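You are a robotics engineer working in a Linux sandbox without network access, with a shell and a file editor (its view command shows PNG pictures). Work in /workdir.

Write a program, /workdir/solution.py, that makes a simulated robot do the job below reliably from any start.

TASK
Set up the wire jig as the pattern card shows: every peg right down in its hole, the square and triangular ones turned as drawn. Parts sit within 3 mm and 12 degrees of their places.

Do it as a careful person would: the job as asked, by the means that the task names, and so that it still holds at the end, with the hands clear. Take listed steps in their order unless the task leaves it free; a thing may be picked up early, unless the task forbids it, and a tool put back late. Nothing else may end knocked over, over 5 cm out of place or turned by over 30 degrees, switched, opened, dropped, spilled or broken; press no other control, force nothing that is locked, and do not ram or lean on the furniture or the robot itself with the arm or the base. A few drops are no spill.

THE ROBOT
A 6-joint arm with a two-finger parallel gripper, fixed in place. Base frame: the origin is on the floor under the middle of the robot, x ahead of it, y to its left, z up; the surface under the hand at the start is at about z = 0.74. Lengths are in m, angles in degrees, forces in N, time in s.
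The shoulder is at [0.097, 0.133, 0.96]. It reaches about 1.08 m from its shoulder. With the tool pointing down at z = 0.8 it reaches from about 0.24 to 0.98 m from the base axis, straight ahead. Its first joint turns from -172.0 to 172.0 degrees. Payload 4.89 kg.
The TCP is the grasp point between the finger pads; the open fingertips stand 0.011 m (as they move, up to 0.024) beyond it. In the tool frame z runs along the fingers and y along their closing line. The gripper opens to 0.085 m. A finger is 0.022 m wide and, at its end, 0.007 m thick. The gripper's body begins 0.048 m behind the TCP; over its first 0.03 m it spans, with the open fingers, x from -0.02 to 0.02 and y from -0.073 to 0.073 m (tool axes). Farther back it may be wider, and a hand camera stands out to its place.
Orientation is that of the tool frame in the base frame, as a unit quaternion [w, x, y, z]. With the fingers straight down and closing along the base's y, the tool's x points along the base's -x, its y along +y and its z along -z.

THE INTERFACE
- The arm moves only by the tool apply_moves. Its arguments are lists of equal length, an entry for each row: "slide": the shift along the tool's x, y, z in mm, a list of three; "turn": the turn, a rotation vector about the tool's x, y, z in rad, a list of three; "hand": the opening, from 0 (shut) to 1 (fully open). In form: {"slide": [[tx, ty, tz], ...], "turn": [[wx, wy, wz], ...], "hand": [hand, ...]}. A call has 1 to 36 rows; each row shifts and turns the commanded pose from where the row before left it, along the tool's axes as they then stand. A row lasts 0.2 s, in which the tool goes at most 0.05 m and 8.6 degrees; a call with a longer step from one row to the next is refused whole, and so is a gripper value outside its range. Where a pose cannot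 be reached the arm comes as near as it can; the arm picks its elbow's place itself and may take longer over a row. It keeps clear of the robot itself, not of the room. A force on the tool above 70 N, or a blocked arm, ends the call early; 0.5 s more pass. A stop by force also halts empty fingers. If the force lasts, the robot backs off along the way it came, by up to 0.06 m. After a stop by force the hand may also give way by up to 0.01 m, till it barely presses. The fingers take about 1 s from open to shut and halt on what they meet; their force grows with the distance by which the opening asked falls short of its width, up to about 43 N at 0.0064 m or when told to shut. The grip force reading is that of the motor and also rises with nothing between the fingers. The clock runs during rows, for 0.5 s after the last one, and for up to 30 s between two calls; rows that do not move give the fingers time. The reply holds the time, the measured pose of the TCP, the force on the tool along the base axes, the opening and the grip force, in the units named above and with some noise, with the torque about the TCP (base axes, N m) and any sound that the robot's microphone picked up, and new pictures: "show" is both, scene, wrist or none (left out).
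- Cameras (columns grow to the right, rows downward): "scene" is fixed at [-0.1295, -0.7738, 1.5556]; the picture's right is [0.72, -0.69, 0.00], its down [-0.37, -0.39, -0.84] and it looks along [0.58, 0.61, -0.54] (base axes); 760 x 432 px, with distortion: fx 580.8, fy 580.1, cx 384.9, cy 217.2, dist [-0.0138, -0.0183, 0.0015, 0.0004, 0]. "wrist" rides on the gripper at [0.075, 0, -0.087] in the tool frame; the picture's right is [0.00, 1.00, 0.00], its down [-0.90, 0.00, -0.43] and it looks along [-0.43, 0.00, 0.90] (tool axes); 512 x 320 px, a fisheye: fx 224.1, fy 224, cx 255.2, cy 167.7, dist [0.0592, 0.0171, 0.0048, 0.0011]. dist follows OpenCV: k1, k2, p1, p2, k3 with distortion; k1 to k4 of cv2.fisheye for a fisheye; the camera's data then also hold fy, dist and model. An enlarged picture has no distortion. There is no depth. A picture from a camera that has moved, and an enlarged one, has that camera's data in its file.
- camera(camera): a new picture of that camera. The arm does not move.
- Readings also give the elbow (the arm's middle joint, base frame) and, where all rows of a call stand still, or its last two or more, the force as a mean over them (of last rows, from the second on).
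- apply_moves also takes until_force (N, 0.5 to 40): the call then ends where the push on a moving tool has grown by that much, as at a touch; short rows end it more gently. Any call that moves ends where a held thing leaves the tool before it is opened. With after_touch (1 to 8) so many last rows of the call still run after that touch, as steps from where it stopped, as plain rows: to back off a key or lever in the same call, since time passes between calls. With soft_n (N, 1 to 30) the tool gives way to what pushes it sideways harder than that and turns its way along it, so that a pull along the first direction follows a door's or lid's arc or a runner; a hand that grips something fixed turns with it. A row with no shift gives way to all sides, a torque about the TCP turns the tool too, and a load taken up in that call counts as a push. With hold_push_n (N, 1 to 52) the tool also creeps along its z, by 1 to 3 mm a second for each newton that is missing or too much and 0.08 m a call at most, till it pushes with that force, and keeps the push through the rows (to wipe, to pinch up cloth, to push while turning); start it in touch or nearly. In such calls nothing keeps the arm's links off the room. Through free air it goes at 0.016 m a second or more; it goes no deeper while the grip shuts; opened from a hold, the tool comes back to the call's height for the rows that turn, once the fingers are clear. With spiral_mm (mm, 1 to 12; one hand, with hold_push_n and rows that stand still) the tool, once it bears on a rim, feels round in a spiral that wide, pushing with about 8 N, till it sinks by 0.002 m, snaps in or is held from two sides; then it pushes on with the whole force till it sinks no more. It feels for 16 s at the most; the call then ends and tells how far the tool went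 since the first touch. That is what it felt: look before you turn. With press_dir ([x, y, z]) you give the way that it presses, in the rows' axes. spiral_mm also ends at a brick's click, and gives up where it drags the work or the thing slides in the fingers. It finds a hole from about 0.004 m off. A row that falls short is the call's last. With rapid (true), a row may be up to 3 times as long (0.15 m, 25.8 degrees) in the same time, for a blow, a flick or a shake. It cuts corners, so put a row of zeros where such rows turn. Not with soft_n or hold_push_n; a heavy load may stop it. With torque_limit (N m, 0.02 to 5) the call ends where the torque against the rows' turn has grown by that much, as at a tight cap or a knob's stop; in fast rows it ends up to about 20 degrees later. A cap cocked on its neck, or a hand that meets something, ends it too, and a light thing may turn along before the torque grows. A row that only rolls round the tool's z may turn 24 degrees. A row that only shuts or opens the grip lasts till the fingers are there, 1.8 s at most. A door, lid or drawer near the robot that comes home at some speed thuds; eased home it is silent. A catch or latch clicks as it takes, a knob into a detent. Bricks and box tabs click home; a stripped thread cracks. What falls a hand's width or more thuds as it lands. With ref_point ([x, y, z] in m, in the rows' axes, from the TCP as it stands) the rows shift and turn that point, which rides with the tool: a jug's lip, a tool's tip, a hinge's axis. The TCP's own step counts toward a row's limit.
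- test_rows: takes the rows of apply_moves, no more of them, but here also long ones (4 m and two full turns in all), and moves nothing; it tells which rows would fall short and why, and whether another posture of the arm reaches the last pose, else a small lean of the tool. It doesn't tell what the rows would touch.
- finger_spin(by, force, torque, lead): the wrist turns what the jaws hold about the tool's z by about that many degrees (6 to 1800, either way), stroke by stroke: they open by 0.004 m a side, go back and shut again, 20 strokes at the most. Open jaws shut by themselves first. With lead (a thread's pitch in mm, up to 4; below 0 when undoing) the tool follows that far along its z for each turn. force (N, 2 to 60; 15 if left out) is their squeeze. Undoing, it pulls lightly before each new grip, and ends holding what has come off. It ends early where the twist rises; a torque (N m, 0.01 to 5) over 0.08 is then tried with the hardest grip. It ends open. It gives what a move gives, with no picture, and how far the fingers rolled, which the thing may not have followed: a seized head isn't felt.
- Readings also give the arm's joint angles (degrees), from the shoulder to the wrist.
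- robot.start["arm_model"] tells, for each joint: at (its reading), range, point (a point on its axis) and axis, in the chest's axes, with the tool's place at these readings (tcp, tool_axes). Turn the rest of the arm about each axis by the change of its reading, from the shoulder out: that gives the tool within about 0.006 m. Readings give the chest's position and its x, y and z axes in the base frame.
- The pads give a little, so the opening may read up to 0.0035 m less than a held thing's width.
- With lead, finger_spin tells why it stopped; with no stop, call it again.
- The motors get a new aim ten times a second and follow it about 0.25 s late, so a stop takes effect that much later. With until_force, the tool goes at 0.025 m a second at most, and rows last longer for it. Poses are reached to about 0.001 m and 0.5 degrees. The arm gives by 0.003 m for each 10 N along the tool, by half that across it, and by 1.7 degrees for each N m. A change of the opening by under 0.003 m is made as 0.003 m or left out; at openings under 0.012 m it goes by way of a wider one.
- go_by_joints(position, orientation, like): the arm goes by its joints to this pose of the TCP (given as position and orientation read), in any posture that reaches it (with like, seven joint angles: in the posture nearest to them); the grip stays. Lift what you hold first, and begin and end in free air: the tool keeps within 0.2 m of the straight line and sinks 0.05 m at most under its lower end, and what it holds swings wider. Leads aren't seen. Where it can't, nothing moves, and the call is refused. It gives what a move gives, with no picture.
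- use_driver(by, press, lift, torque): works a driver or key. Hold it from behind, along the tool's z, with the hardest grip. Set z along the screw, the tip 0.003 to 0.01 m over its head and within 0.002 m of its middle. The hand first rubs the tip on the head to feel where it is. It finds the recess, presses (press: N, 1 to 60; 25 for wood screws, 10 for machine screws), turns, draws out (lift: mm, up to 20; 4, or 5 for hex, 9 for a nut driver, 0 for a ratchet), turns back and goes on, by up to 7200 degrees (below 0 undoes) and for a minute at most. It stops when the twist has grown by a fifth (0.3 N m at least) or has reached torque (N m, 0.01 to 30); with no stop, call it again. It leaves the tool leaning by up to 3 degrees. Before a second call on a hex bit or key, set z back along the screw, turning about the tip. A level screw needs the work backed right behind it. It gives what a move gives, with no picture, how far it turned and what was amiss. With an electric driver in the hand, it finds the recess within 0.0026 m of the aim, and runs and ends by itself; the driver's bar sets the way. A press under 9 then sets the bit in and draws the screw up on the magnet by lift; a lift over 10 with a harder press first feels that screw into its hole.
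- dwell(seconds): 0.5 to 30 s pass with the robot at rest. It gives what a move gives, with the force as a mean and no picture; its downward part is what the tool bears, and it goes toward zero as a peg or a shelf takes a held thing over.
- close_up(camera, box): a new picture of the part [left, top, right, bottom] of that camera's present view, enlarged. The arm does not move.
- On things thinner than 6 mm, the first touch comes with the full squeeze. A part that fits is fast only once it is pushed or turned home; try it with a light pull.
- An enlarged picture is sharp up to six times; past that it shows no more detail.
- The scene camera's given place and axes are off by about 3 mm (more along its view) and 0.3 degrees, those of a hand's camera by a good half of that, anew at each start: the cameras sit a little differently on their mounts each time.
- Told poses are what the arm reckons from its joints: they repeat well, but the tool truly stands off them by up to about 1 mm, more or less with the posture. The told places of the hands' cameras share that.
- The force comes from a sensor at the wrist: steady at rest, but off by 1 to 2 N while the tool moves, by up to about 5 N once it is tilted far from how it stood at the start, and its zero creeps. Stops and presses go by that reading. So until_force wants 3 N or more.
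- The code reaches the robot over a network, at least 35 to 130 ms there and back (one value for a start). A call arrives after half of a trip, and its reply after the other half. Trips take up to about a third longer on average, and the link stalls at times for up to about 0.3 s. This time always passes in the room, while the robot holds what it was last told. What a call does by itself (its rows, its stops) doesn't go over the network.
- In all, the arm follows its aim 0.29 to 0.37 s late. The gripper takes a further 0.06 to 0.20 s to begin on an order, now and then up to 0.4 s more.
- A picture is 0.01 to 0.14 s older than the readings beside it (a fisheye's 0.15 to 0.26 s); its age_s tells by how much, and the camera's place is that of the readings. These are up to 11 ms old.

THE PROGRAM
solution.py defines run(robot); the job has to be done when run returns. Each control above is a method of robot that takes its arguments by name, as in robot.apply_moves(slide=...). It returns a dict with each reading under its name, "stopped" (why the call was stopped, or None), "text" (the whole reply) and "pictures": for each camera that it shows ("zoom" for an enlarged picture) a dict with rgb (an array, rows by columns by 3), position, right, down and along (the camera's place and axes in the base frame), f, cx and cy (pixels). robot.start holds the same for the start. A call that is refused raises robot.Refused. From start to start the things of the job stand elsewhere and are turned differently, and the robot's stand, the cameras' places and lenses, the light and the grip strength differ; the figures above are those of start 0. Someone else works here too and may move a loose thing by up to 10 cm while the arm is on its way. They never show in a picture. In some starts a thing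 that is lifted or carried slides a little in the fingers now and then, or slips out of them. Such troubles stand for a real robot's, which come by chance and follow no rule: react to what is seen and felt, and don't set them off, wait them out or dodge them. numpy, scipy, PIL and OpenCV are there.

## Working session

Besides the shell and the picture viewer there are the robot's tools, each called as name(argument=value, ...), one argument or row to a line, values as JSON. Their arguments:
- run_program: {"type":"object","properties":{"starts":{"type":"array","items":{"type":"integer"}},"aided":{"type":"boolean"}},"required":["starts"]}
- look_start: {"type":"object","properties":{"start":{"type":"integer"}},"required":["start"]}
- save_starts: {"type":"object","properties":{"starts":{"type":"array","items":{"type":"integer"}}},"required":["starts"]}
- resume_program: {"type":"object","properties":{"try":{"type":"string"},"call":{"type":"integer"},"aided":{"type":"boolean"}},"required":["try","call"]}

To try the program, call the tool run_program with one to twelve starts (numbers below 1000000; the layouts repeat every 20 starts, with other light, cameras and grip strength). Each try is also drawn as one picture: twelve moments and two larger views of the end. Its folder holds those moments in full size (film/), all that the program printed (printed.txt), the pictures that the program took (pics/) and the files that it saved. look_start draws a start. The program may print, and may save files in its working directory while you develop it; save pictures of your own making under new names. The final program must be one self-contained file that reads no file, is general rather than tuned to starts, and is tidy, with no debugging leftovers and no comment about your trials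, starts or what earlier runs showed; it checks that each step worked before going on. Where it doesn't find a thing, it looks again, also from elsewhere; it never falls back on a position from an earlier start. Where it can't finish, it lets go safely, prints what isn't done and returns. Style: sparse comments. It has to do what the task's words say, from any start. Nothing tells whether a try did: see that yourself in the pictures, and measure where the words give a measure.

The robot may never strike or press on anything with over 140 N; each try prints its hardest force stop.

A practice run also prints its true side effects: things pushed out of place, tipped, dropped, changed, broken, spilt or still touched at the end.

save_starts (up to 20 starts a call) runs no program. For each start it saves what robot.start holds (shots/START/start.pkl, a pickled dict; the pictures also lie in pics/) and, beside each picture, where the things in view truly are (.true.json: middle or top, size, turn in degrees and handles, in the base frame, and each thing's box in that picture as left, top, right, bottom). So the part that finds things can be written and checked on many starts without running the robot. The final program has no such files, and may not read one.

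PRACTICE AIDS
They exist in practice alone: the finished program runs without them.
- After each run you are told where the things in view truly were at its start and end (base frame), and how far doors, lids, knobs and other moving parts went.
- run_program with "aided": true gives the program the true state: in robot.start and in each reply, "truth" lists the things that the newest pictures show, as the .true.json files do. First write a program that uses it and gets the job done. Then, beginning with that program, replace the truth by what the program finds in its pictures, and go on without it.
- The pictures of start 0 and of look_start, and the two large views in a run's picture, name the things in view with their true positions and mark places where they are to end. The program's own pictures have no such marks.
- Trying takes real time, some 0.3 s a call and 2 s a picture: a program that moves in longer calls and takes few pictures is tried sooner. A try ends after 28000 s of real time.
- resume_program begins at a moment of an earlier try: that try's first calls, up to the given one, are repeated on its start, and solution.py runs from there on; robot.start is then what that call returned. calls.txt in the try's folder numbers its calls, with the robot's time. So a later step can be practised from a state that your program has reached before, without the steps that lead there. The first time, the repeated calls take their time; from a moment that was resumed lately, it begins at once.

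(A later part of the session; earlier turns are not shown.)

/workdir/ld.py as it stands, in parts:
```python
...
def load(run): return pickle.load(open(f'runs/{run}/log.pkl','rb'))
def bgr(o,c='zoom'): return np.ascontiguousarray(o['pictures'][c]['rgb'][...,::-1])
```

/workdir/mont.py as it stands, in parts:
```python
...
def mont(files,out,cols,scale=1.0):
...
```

```bash
cd /workdir && ls && ls runs src && cat src/p1_vision.py && cat base.py ld.py mont.py
```

```text
base.py
ld.py
mont.py
pics
runs
shots
solution.py
src
start0
t_cal.py
t_card0.py
v
runs:
002_start17
003_start17
004_start13
004_start15
004_start16
004_start18
004_start6
004_start7
004_start8
004_start9
005_start17

src:
p1_vision.py
"""Sets up the wire jig: reads the pattern card, then seats every peg in its hole."""
import cv2
import numpy as np
from scipy.ndimage import map_coordinates
from scipy.optimize import least_squares
from scipy.spatial import cKDTree
from scipy.spatial.transform import Rotation

MM = 0.001
UP = np.array([0.0, 0.0, 1.0])

# Sizes of the parts.
TABLE_Z = 0.74
BOARD_T, HOLDER_T, PLATE_T = 12 * MM, 12 * MM, 16 * MM
PLATE_HALF = (80 * MM, 98 * MM)
ROWS, COLS, PITCH, HOLE_D = 7, 9, 18 * MM, 5.7 * MM
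CARD_PITCH = 27 * MM
HEAD, PIN, PIN_R = 20 * MM, 9.5 * MM, 2.4 * MM
SLOTS = np.array([(r, c) for r in range(ROWS) for c in range(COLS)])


def rot_z(deg):
    c, s = np.cos(np.radians(deg)), np.sin(np.radians(deg))
    return np.array([[c, -s, 0], [s, c, 0], [0, 0, 1]])


def rot_y(deg):
    c, s = np.cos(np.radians(deg)), np.sin(np.radians(deg))
    return np.array([[c, 0, s], [0, 1, 0], [-s, 0, c]])


def rot(vec):
    return cv2.Rodrigues(np.asarray(vec, float))[0]


def wrap(deg, period=360.0):
    return (deg + period / 2) % period - period / 2


def bearing(v):
    return np.degrees(np.arctan2(v[1], v[0]))


class Kind:
    """A sort of peg. Its frame sits in the middle of the head, z away from the pin, x through a face."""

    def __init__(self, name, sides, inradius, hue, saturation):
        self.name, self.sides, self.r, self.hue, self.saturation = name, sides, inradius, hue, saturation
        self.period = 360.0 / sides if sides else None
        self.outer = inradius / np.cos(np.pi / sides) if sides else inradius
        self.width = inradius + (self.outer if sides % 2 else inradius)
        if sides:
            edge = 0.6 * MM
            centres = np.radians((np.arange(sides) + 0.5) * self.period)
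            arcs = (centres[:, None] + np.radians(self.period) * np.linspace(-0.5, 0.5, 5)).ravel()
            core = np.repeat(self.ring(centres), 5, 0) * (inradius - edge) / np.cos(np.pi / sides)
            levels = [(core + self.ring(arcs) * edge * np.cos(a), s * (HEAD / 2 - edge + edge * np.sin(a)))
                      for s in (-1, 1) for a in (0, np.pi / 4, np.pi / 2)]
        else:
            ring = self.ring(np.linspace(0, 2 * np.pi, 40, endpoint=False))
            levels = [(ring * inradius, -HEAD / 2), (ring * inradius, HEAD / 2 - MM),
                      (ring * (inradius - MM), HEAD / 2)]
        self.hull = np.vstack([p + UP * z for p, z in levels])

    @staticmethod
    def ring(angles):
        return np.stack([np.cos(angles), np.sin(angles), 0 * angles], -1)


KINDS = [Kind("large round", 0, 13 * MM, (43, 70), 0.68),
         Kind("triangular", 3, 6.8 * MM, (248, 305), 0.35),
         Kind("square", 4, 8 * MM, (95, 165), 0.40),
         Kind("medium round", 0, 9 * MM, (208, 244), 0.60),
         Kind("small round", 0, 6 * MM, (335, 374), 0.42)]


class View:
    """An undistorted picture; mount is the camera's error (shift, turn) in its own axes."""

    def __init__(self, picture, mount=np.zeros(6)):
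        self.rgb = np.ascontiguousarray(picture["rgb"])
        self.f, self.centre = picture["f"], np.array([picture["cx"], picture["cy"]])
        self.told = (np.array(picture["position"]),
                     np.array([picture["right"], picture["down"], picture["along"]]).T)
        self.hsv = cv2.cvtColor(cv2.GaussianBlur(self.rgb.astype(np.float32), (0, 0), 0.8), cv2.COLOR_RGB2HSV)
        self.remount(mount)

    def remount(self, mount):
        self.pos = self.told[0] + self.told[1] @ mount[:3]
        self.axes = self.told[1] @ rot(mount[3:])

    def project(self, points):
        d = (points - self.pos) @ self.axes
        return self.centre + self.f * d[..., :2] / np.maximum(d[..., 2:], 1e-3)

    def cast(self, pixels, point, normal=UP):
        xy = (pixels - self.centre) / self.f
        rays = np.concatenate([xy, np.ones_like(xy[..., :1])], -1) @ self.axes.T
        return self.pos + rays * ((point - self.pos) @ normal / (rays @ normal))[..., None]

    def scale(self, point):
        return self.f / ((point - self.pos) @ self.axes[:, 2])

    def shows(self, pixels, margin=2):
        return np.all((pixels >= margin) & (pixels < np.array(self.rgb.shape[1::-1]) - 1 - margin), -1)

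    def sample(self, pixels):
        at = [pixels[..., 1], pixels[..., 0]]
        return np.stack([map_coordinates(self.rgb[..., k], at, float, 1, "nearest") for k in range(3)], -1)

    def mask(self, kind, lenience=1.0):
        hue, saturation, value = np.moveaxis(self.hsv, -1, 0)
        low, high = kind.hue
        return (((hue - low) % 360 < high - low) & (saturation > kind.saturation * lenience)
                & (value * saturation > 12)).astype(np.uint8)


def outlines(mask, least):
    found = cv2.findContours(mask, cv2.RETR_EXTERNAL, cv2.CHAIN_APPROX_NONE)[0]
    return [c[:, 0].astype(float) for c in found if cv2.contourArea(c) >= least]


def centroid(outline):
    m = cv2.moments(outline.astype(np.float32))
    return np.array([m["m10"], m["m01"]]) / m["m00"]


def dark_dots(view, point, frame, diameter, spread):
    """Pixels of the round dark spots of about that diameter on the plane through point."""
    size = int(np.clip(diameter * view.scale(point) * 1.8, 9, 101)) | 1
    grey = cv2.GaussianBlur(view.rgb.max(-1).astype(np.float32), (0, 0), max(0.7, size / 50))
    ground = cv2.morphologyEx(grey, cv2.MORPH_CLOSE, np.ones((size, size), np.uint8))
    ground = cv2.GaussianBlur(ground, (0, 0), size / 6)
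    dots = []
    for outline in outlines((grey < 0.7 * ground).astype(np.uint8), 5):
        if len(outline) < 6 or not view.shows(outline, 1).all():
            continue
        flat = (view.cast(outline, point, frame[:, 2]) - point) @ frame[:, :2]
        if np.ptp(flat, axis=0).max() > 3 * diameter:
            continue
        half_pixel = 0.5 / view.scale(view.cast(outline[0], point, frame[:, 2]))
        middle = centroid(flat * 1000) / 1000
        radii = np.linalg.norm(flat - middle, axis=1)
        if (abs(np.log(2 * (radii.mean() + half_pixel) / diameter)) < spread
                and radii.std() < 0.07 * radii.mean() + 0.7 * half_pixel):
            dots.append(view.project(point + frame[:, :2] @ middle))
    return np.array(dots).reshape(-1, 2)


def find_grid(points, pitch):
    """Picks the hole grid out of plane points (x up the rows, y to the left): indices and their (row, column)."""
    best = (np.zeros(0, int), np.zeros((0, 2), int))
    if len(points) < 9:
        return best
    dist, near = cKDTree(points).query(points, 5)
    seeds = [i for i in np.argsort(np.ptp(dist[:, 1:], axis=1)) if abs(np.log(dist[i, 1] / pitch)) < 0.4]
    for seed in seeds[:12]:
        steps = points[near[seed, 1:]] - points[seed]
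        basis = np.array([steps[np.argmax(steps[:, 0])], steps[np.argmin(steps[:, 1])]])
        if abs(np.linalg.det(basis)) < 0.3 * pitch ** 2:
            continue
        cells = (points - points[seed]) @ np.linalg.inv(basis)
        for reach in (1, 2, 3, 5, 8, 8):
            whole = np.round(cells)
            on = (np.abs(cells - whole).max(1) < 0.15) & (np.abs(whole).max(1) <= reach)
            mapping = cv2.findHomography(points[on], whole[on])[0] if on.sum() >= 6 else None
            if mapping is not None:
                cells = cv2.perspectiveTransform(points[None], mapping)[0]
        for corner in -SLOTS:
            slots = (whole - corner).astype(int)
            inside = on & np.all((slots >= 0) & (slots < (ROWS, COLS)), 1)
            if inside.sum() > len(best[0]):
                best = np.flatnonzero(inside), slots[inside]
    return best


def grid_points(slots, pitch):
    slots = np.asarray(slots, float)
    return np.stack([slots[..., 0] - ROWS // 2, COLS // 2 - slots[..., 1], 0 * slots[..., 0]], -1) * pitch


def is_whole_grid(slots):
    rows, cols = np.bincount(slots[:, 0], minlength=ROWS), np.bincount(slots[:, 1], minlength=COLS)
    return len(slots) >= 32 and min(rows[0], rows[-1], cols[0], cols[-1]) >= 2
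import numpy as np, cv2, pickle, time
from scipy.spatial.transform import Rotation as Rot
DOWN=np.array([[-1.,0,0],[0,1,0],[0,0,-1]])
def Rz(d): return Rot.from_euler('z',d,degrees=True).as_matrix()
def Ry(d): return Rot.from_euler('y',d,degrees=True).as_matrix()
class Arm:
    def __init__(s,robot):
        s.r=robot; s.take(robot.start); s.hand=min(1,robot.start['finger_gap']/0.085); s.log=[]; s.cp=s.p.copy(); s.cR=s.R.copy()
    def take(s,o):
        s.o=o; s.p=np.array(o['position']); q=o['orientation']; s.R=Rot.from_quat([q[1],q[2],q[3],q[0]]).as_matrix()
        return o
    def rows(s,p,R,step=0.045,ang=8.0):
        p=np.array(p,float)
        rv=Rot.from_matrix(s.cR.T@R).as_rotvec()
        n=int(max(1,np.ceil(np.linalg.norm(p-s.cp)/step),np.ceil(np.degrees(np.linalg.norm(rv))/ang)))
        sl=[];Rc=s.cR
        for i in range(n):
            sl.append((Rc.T@(p-s.cp)/n*1000).tolist()); Rc=Rc@Rot.from_rotvec(rv/n).as_matrix()
        return sl,[(rv/n).tolist()]*n
    def go(s,p,R=None,hand=None,step=0.045,still=1,**k):
        if R is None:R=s.cR
        if hand is not None:s.hand=hand
        sl,tu=s.rows(p,R,step)
        sl+= [[0,0,0]]*still; tu=tu+[[0,0,0]]*still
        o=s.take(s.r.apply_moves(slide=sl,turn=tu,hand=[s.hand]*len(sl),**k))
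        s.cp=np.array(p,float);s.cR=R
        if o['stopped']: s.cp=s.p.copy()
        print('go',np.round(p,4),'->',np.round((s.p-p)*1000,2),np.round(np.degrees(Rot.from_matrix(s.R@R.T).as_rotvec()),2),o['stopped'],o['ft_force'],o['finger_gap'],o['gripper_force'],o['time_s'])
        return o
    def keep(s,name,o):
        s.log.append((name,{k:v for k,v in o.items()},s.p.copy(),s.R.copy()))
    def save(s): pickle.dump(s.log,open('log.pkl','wb'))

    def zoom(s,name,pt,half):
        w=s.r.start['pictures']['wrist']; R0=Rot.from_quat(np.roll(s.r.start['orientation'],-1)).as_matrix()
        C=R0.T@(np.array(w['position'])-s.r.start['position']); A=R0.T@np.array([w['right'],w['down'],w['along']]).T
        d=(s.R@A).T@(np.array(pt)-s.p-s.R@C); th=np.arctan2(np.hypot(d[0],d[1]),d[2]); k=w['dist']
        td=th*(1+k[0]*th**2+k[1]*th**4+k[2]*th**6+k[3]*th**8)
        u=w['cx']+w['f']*td*d[0]/np.hypot(d[0],d[1]); v=w['cy']+w['f']*td*d[1]/np.hypot(d[0],d[1])
        box=[max(0,u-half),max(0,v-half),min(512,u+half),min(320,v+half)]
        o=s.r.close_up(camera='wrist',box=[int(b) for b in box]); s.keep(name,o); print(name,np.round(box),o['text'],o['pictures']['zoom']['f'],o['pictures']['zoom']['cx'],o['pictures']['zoom']['cy'])
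def Rx(d): return Rot.from_euler('x',d,degrees=True).as_matrix()
import pickle,cv2,numpy as np
from mont import mont
def load(run): return pickle.load(open(f'runs/{run}/log.pkl','rb'))
def bgr(o,c='zoom'): return np.ascontiguousarray(o['pictures'][c]['rgb'][...,::-1])
import sys,cv2,numpy as np
def mont(files,out,cols,scale=1.0):
    ims=[cv2.imread(f) if isinstance(f,str) else f for f in files]
    ims=[cv2.resize(i,None,fx=scale,fy=scale,interpolation=cv2.INTER_CUBIC if scale>1 else cv2.INTER_AREA) for i in ims]
    h=max(i.shape[0] for i in ims);w=max(i.shape[1] for i in ims)
    rows=(len(ims)+cols-1)//cols
    M=np.zeros((rows*h,cols*w,3),np.uint8)
    for k,i in enumerate(ims):
        M[k//cols*h:k//cols*h+i.shape[0],k%cols*w:k%cols*w+i.shape[1]]=i
    cv2.imwrite(out,M)
if __name__=='__main__':
    mont(sys.argv[4:],sys.argv[1],int(sys.argv[2]),float(sys.argv[3]))
```

```bash
cd /workdir && cat t_cal.py t_card0.py; cat solution.py; nproc; free -g; python3 -c "import numpy, scipy, cv2; print(numpy.__version__, scipy.__version__, cv2.__version__)"
```

```text
exec(open('src/p1_vision.py').read())
from ld import *
import time
for s in [6,7,8,9,13,15,16,18]:
    L=load(f'004_start{s}')
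    T=[o for n,o,p,R in L if n=='over'][0]['truth']; pl=np.array([t for t in T if 'plate' in t['name']][0]['centre'])+[0,0,0.008]
    V=[View(o['pictures']['zoom']) for n,o,p,R in L if n=='cal']+[[View(o['pictures']['zoom']) for n,o,p,R in L if n=='survey'][1]]
    obs=[];t0=time.time()
    for v in V:
        d=dark_dots(v,pl,np.eye(3),HOLE_D,0.3)
        i,sl=find_grid(v.cast(d,pl)[:,:2],PITCH); obs.append((d[i],sl))
    print(s,[len(o[0]) for o in obs],round(time.time()-t0,2))
    for use in ([0,1,2,3,4,5,6],[0,1,4,5,6],[1,4,5,6]):
        def res(x,use=use):
            r=[]
            for k in use:
                v=V[k]; v.remount(x[:6]*MM); P=pl+x[6:9]*MM+grid_points(obs[k][1],PITCH)@rot(x[9:12]*MM).T
                r.append(((v.project(P)-obs[k][0])/v.scale(P)[:,None]*1000))
            return r
        x=least_squares(lambda x:np.concatenate([r.ravel() for r in res(x)]+[x[:3]/2*0.5,x[3:6]/3*0.5,x[9:11]/1]),np.zeros(12)).x
        print('   t',x[:3].round(2),'r',x[3:6].round(1),'plate',x[6:9].round(2),x[9:].round(1),'mean res',[np.linalg.norm(r.mean(0)).round(2) for r in res(x,range(7))],'sd',np.mean([r.std(0).mean() for r in res(x)]).round(3))
exec(open('src/p1_vision.py').read())
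from ld import *
for s in [6,7,8,9,18]:
    L=load(f'004_start{s}')
    o=[o for n,o,p,R in L if n=='card'][0]
    c=np.array([t for t in o['truth'] if 'card' in t['name']][0]['centre'])
    v=View(o['pictures']['zoom'])
    F=rot_y(-55)
    d=dark_dots(v,c,F,7*MM,0.5)
    flat=(v.cast(d,c,F[:,2])-c)@F[:,:2]
    i,sl=find_grid(flat,0.027)
    K=np.array([[v.f,0,v.centre[0]],[0,v.f,v.centre[1]],[0,0,1]])
    ok,rv,tv=cv2.solvePnP(grid_points(sl,1.0),d[i],K,None,flags=cv2.SOLVEPNP_IPPE)
    R=v.axes@rot(rv.ravel()); t=v.axes@tv.ravel()
    k=((c-v.pos)@R[:,2])/(t@R[:,2])
    print(s,len(d),len(i),'normal',R[:,2].round(3),'pitch',k,'grid centre',(v.pos+t*k-c).round(3), c)
    im=bgr(o).copy()
    for q in d: cv2.circle(im,tuple(q.astype(int)),3,(0,0,255),-1)
    cv2.imwrite('v/a.png',im)
    # foot of the card
    P=v.pos+t*k; foot=P-R[:,0]*(P[2]-0.74)/R[2,0]; print('foot',foot.round(3))
# colour statistics of pegs against their surroundings
for s in [6,7,8,9,13,15,16,18]:
    L=load(f'004_start{s}')
    for n,o,p,R in L:
        if n.endswith('peg'):
            v=View(o['pictures']['zoom']); k=[k for k in KINDS if k.name in n][0]
            m=v.mask(k); cs=outlines(m,200); c=min(cs,key=lambda c:np.linalg.norm(centroid(c)-[256,290]))
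            M=np.zeros_like(m); cv2.fillConvexPoly(M,cv2.convexHull(c.astype(np.int32)),1)
            I=cv2.erode(M,np.ones((7,7)))>0; O=(cv2.dilate(M,np.ones((41,41)))>0)&(cv2.dilate(M,np.ones((9,9)))==0)
            h=(v.hsv[...,0]-k.hue[0]+90)%360+k.hue[0]-90
            print(s,n[:6],'in h',np.percentile(h[I],[1,99]).round(),'s',np.percentile(v.hsv[...,1][I],[1,10,50]).round(2),'out h',np.percentile(h[O],[1,99]).round(),'s',np.percentile(v.hsv[...,1][O],[50,99]).round(2),'fill',m[I].mean().round(3),'leak',m[O].mean().round(3))
import numpy as np, cv2, pickle, time
from scipy.spatial.transform import Rotation as Rot
DOWN=np.array([[-1.,0,0],[0,1,0],[0,0,-1]])
def Rz(d): return Rot.from_euler('z',d,degrees=True).as_matrix()
def Ry(d): return Rot.from_euler('y',d,degrees=True).as_matrix()
class Arm:
    def __init__(s,robot):
        s.r=robot; s.take(robot.start); s.hand=min(1,robot.start['finger_gap']/0.085); s.log=[]; s.cp=s.p.copy(); s.cR=s.R.copy()
    def take(s,o):
        s.o=o; s.p=np.array(o['position']); q=o['orientation']; s.R=Rot.from_quat([q[1],q[2],q[3],q[0]]).as_matrix()
        return o
    def rows(s,p,R,step=0.045,ang=8.0):
        p=np.array(p,float)
        rv=Rot.from_matrix(s.cR.T@R).as_rotvec()
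        n=int(max(1,np.ceil(np.linalg.norm(p-s.cp)/step),np.ceil(np.degrees(np.linalg.norm(rv))/ang)))
        sl=[];Rc=s.cR
        for i in range(n):
            sl.append((Rc.T@(p-s.cp)/n*1000).tolist()); Rc=Rc@Rot.from_rotvec(rv/n).as_matrix()
        return sl,[(rv/n).tolist()]*n
    def go(s,p,R=None,hand=None,step=0.045,still=1,**k):
        if R is None:R=s.cR
        if hand is not None:s.hand=hand
        sl,tu=s.rows(p,R,step)
        sl+= [[0,0,0]]*still; tu=tu+[[0,0,0]]*still
        o=s.take(s.r.apply_moves(slide=sl,turn=tu,hand=[s.hand]*len(sl),**k))
        s.cp=np.array(p,float);s.cR=R
        if o['stopped']: s.cp=s.p.copy()
        print('go',np.round(p,4),'->',np.round((s.p-p)*1000,2),np.round(np.degrees(Rot.from_matrix(s.R@R.T).as_rotvec()),2),o['stopped'],o['ft_force'],o['finger_gap'],o['gripper_force'],o['time_s'])
        return o
    def keep(s,name,o):
        s.log.append((name,{k:v for k,v in o.items()},s.p.copy(),s.R.copy()))
    def save(s): pickle.dump(s.log,open('log.pkl','wb'))

    def zoom(s,name,pt,half):
        w=s.r.start['pictures']['wrist']; R0=Rot.from_quat(np.roll(s.r.start['orientation'],-1)).as_matrix()
        C=R0.T@(np.array(w['position'])-s.r.start['position']); A=R0.T@np.array([w['right'],w['down'],w['along']]).T
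        d=(s.R@A).T@(np.array(pt)-s.p-s.R@C); th=np.arctan2(np.hypot(d[0],d[1]),d[2]); k=w['dist']
        td=th*(1+k[0]*th**2+k[1]*th**4+k[2]*th**6+k[3]*th**8)
        u=w['cx']+w['f']*td*d[0]/np.hypot(d[0],d[1]); v=w['cy']+w['f']*td*d[1]/np.hypot(d[0],d[1])
        box=[max(0,u-half),max(0,v-half),min(512,u+half),min(320,v+half)]
        o=s.r.close_up(camera='wrist',box=[int(b) for b in box]); s.keep(name,o); print(name,np.round(box),o['text'],o['pictures']['zoom']['f'],o['pictures']['zoom']['cx'],o['pictures']['zoom']['cy'])
def Rx(d): return Rot.from_euler('x',d,degrees=True).as_matrix()
def run(robot):
    a=Arm(robot); t0=time.time()
    sc=robot.start['pictures']['scene']; C=np.array(sc['position'])
    P=np.array([0.56,0.1,0.98]); ray=(P+[0,0,0.04]-C); ray/=np.linalg.norm(ray)
    z=np.array([0,0,-1.]); z-=ray*(z@ray); z/=np.linalg.norm(z)
    def sz(name,pt,half):
        d=np.array([sc['right'],sc['down'],sc['along']])@(pt-C); u=sc['cx']+sc['f']*d[0]/d[2]; v=sc['cy']+sc['f']*d[1]/d[2]
        a.keep(name,robot.close_up(camera='scene',box=[int(max(0,u-half)),int(max(0,v-half)),int(u+half),int(v+half)]))
    y=-ray; R=np.array([np.cross(y,z),y,z]).T
    a.go(P,R,hand=0.25,still=4); sz('side',P-z*0.08,130); sz('side',P-z*0.02,50)
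    x=-ray; R=np.array([x,np.cross(z,x),z]).T
    a.go(P,R,still=3); sz('front',P-z*0.08,130); sz('front',P-z*0.02,60)
    a.go(P,R,hand=0.5,still=3); sz('front',P-z*0.02,60)
    a.go(P,R,hand=1,still=3); sz('front',P-z*0.02,70)
    a.go([0.675,0.01,0.9],DOWN,hand=0.3)
    for tu in ([0,0,1.5],[0,0,3.1],[0,0,-3.1],[0,1.4,0]):
        o=robot.test_rows(slide=[[0,0,10],[0,0,10]],turn=[tu,[0,0,0]],hand=[0.3,0.3]); print(o)
    o=robot.test_rows(slide=[[-600,0,10]],turn=[[0,0,0]],hand=[0.3]); print(o)
    # spiral
    for (px,py),(dx,dy) in [((0.62,0.23),(0.0015,0.0)),((0.675,0.28),(-0.002,0.002))]:
        a.go([px,py,0.83],DOWN,hand=0.3)
        a.go([px,py,0.793],DOWN); a.go([px,py,0.793],DOWN,hand=0,still=0)
        a.go([px,py,0.83],DOWN,still=0)
        x,y=0.675+dx+(px>0.65)*0.036,0.01+dy
        a.go([x,y,0.83],DOWN,still=0)
        a.go([x,y,0.809],DOWN,still=0)
        o=a.go([x,y,0.796],DOWN,still=0,until_force=5,step=0.003); print(o['text'])
        o=a.take(robot.apply_moves(slide=[[0,0,0]]*2,turn=[[0,0,0]]*2,hand=[0,0],hold_push_n=10,spiral_mm=4)); print(o['text'])
        a.zoom('in',a.p-[0,0,0.02],45)
        o=a.take(robot.apply_moves(slide=[[0,0,0]]*2,turn=[[0,0,0]]*2,hand=[0.25,0.25])); print(o['text'])
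        a.cp=a.p.copy(); a.cR=a.R.copy()
        a.go([x,y,0.83],DOWN,hand=0.25)
    a.save(); print(time.time()-t0)
2
               total        used        free      shared  buff/cache   available
Mem:               3           0           3           0           0           3
Swap:              0           0           0
2.3.5 1.16.1 4.12.0
```

View /workdir/start0/pics/000_scene.png

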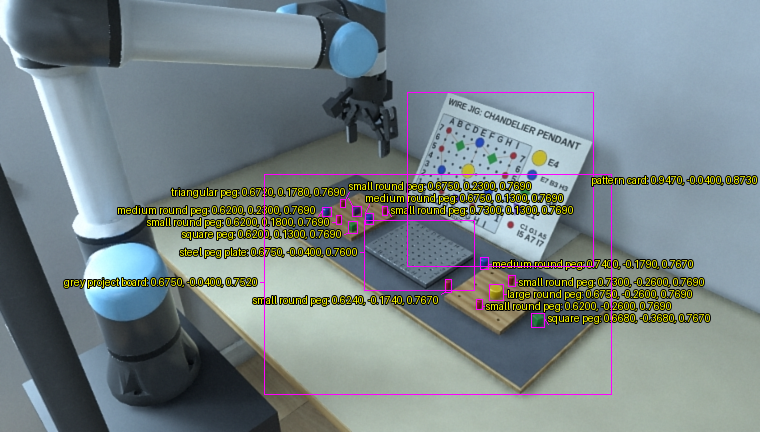

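```bash
cd /workdir && python3 -c "
from ld import *
L=load('004_start6')
print([n for n,_,_,_ in L])
ims=[bgr(o) for n,o,p,R in L if n in('survey','card') or n.endswith('peg')]
mont(ims[:12],'v/a.png',4,0.75)
for t in [o for n,o,p,R in L if n=='over'][0]['truth']: print(t)
for n,o,p,R in L:
    if 'zoom' in o['pictures']: print(n,p,o['pictures']['zoom']['f'],o['pictures']['zoom']['rgb'].shape)
"
```

```text
['start', 'over', 'over2', 'survey', 'survey', 'survey', 'card', 'cal', 'cal', 'cal', 'cal', 'cal', 'cal', 'square peg', 'large round peg', 'medium round peg', 'small round peg', 'triangular peg', 'medium round peg']
{'name': 'large round peg', 'centre': [0.675, -0.26, 0.769], 'size': [0.026, 0.026, 0.03], 'yaw': -90.0, 'tilt': 0, 'foot_top_z': [0.754, 0.784]}
{'name': 'medium round peg', 'centre': [0.675, 0.13, 0.769], 'size': [0.018, 0.018, 0.03], 'yaw': -90.0, 'tilt': 0, 'foot_top_z': [0.754, 0.784]}
{'name': 'medium round peg', 'centre': [0.792, -0.188, 0.767], 'size': [0.018, 0.018, 0.03], 'yaw': -156.0, 'tilt': 0, 'foot_top_z': [0.752, 0.781]}
{'name': 'medium round peg', 'centre': [0.567, 0.217, 0.761], 'size': [0.018, 0.018, 0.03], 'yaw': -91.0, 'tilt': 90, 'foot_top_z': [0.75, 0.771]}
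{'name': 'square peg', 'centre': [0.62, 0.13, 0.769], 'size': [0.023, 0.023, 0.03], 'yaw': -45.0, 'tilt': 0, 'foot_top_z': [0.754, 0.784]}
{'name': 'square peg', 'centre': [0.666, -0.385, 0.767], 'size': [0.023, 0.023, 0.03], 'yaw': -49.0, 'tilt': 0, 'foot_top_z': [0.752, 0.781]}
{'name': 'triangular peg', 'centre': [0.672, 0.179, 0.769], 'size': [0.023, 0.02, 0.03], 'yaw': -60.0, 'tilt': 0, 'foot_top_z': [0.754, 0.784]}
{'name': 'small round peg', 'centre': [0.631, -0.177, 0.767], 'size': [0.012, 0.012, 0.03], 'yaw': -15.0, 'tilt': 0, 'foot_top_z': [0.752, 0.781]}
{'name': 'small round peg', 'centre': [0.73, 0.13, 0.769], 'size': [0.012, 0.012, 0.03], 'yaw': -90.0, 'tilt': 0, 'foot_top_z': [0.754, 0.784]}
{'name': 'small round peg', 'centre': [0.62, -0.26, 0.769], 'size': [0.012, 0.012, 0.03], 'yaw': -90.0, 'tilt': 0, 'foot_top_z': [0.754, 0.784]}
{'name': 'small round peg', 'centre': [0.62, 0.18, 0.769], 'size': [0.012, 0.012, 0.03], 'yaw': -90.0, 'tilt': 0, 'foot_top_z': [0.754, 0.784]}
{'name': 'small round peg', 'centre': [0.73, -0.26, 0.769], 'size': [0.012, 0.012, 0.03], 'yaw': -90.0, 'tilt': 0, 'foot_top_z': [0.754, 0.784]}
{'name': 'small round peg', 'centre': [0.675, 0.23, 0.769], 'size': [0.012, 0.012, 0.03], 'yaw': -90.0, 'tilt': 0, 'foot_top_z': [0.754, 0.784]}
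{'name': 'steel peg plate', 'centre': [0.675, -0.04, 0.76], 'size': [0.196, 0.16, 0.016], 'yaw': -90.0, 'tilt': 0, 'foot_top_z': [0.752, 0.768]}
{'name': 'grey project board', 'centre': [0.675, -0.04, 0.752], 'size': [0.8, 0.32, 0.024], 'yaw': -90.0, 'tilt': 0, 'foot_top_z': [0.74, 0.764]}
{'name': 'pattern card', 'centre': [0.947, -0.04, 0.873], 'size': [0.42, 0.193, 0.265], 'yaw': -90.0, 'tilt': 0, 'foot_top_z': [0.74, 1.005]}
survey [ 0.7145 -0.0407  1.0294] 218.1 (512, 512, 3)
survey [ 0.7145 -0.0407  1.0294] 457.6 (512, 512, 3)
survey [ 0.7145 -0.0407  1.0294] 217.7 (512, 512, 3)
card [ 0.7253 -0.0406  1.15  ] 524.5 (512, 512, 3)
cal [ 0.7102 -0.04    0.9081] 433.9 (512, 512, 3)
cal [ 0.6749 -0.0108  0.9077] 439.3 (512, 512, 3)
cal [0.6751 0.0297 0.8776] 461.1 (512, 512, 3)
cal [ 0.675  -0.1105  0.8784] 462.2 (512, 512, 3)
cal [ 0.6752 -0.0704  0.9076] 437.4 (512, 512, 3)
cal [ 0.6754 -0.0407  0.8378] 471.4 (512, 512, 3)
square peg [ 0.6651 -0.3855  0.8402] 1244.6 (512, 512, 3)
large round peg [ 0.6744 -0.2601  0.84  ] 1244.6 (512, 512, 3)
medium round peg [ 0.7914 -0.1881  0.8399] 1244.6 (512, 512, 3)
small round peg [ 0.6304 -0.1767  0.8395] 1244.6 (512, 512, 3)
triangular peg [0.6723 0.1792 0.8394] 1244.6 (512, 512, 3)
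medium round peg [0.5672 0.2176 0.8396] 1243.0 (512, 512, 3)
```

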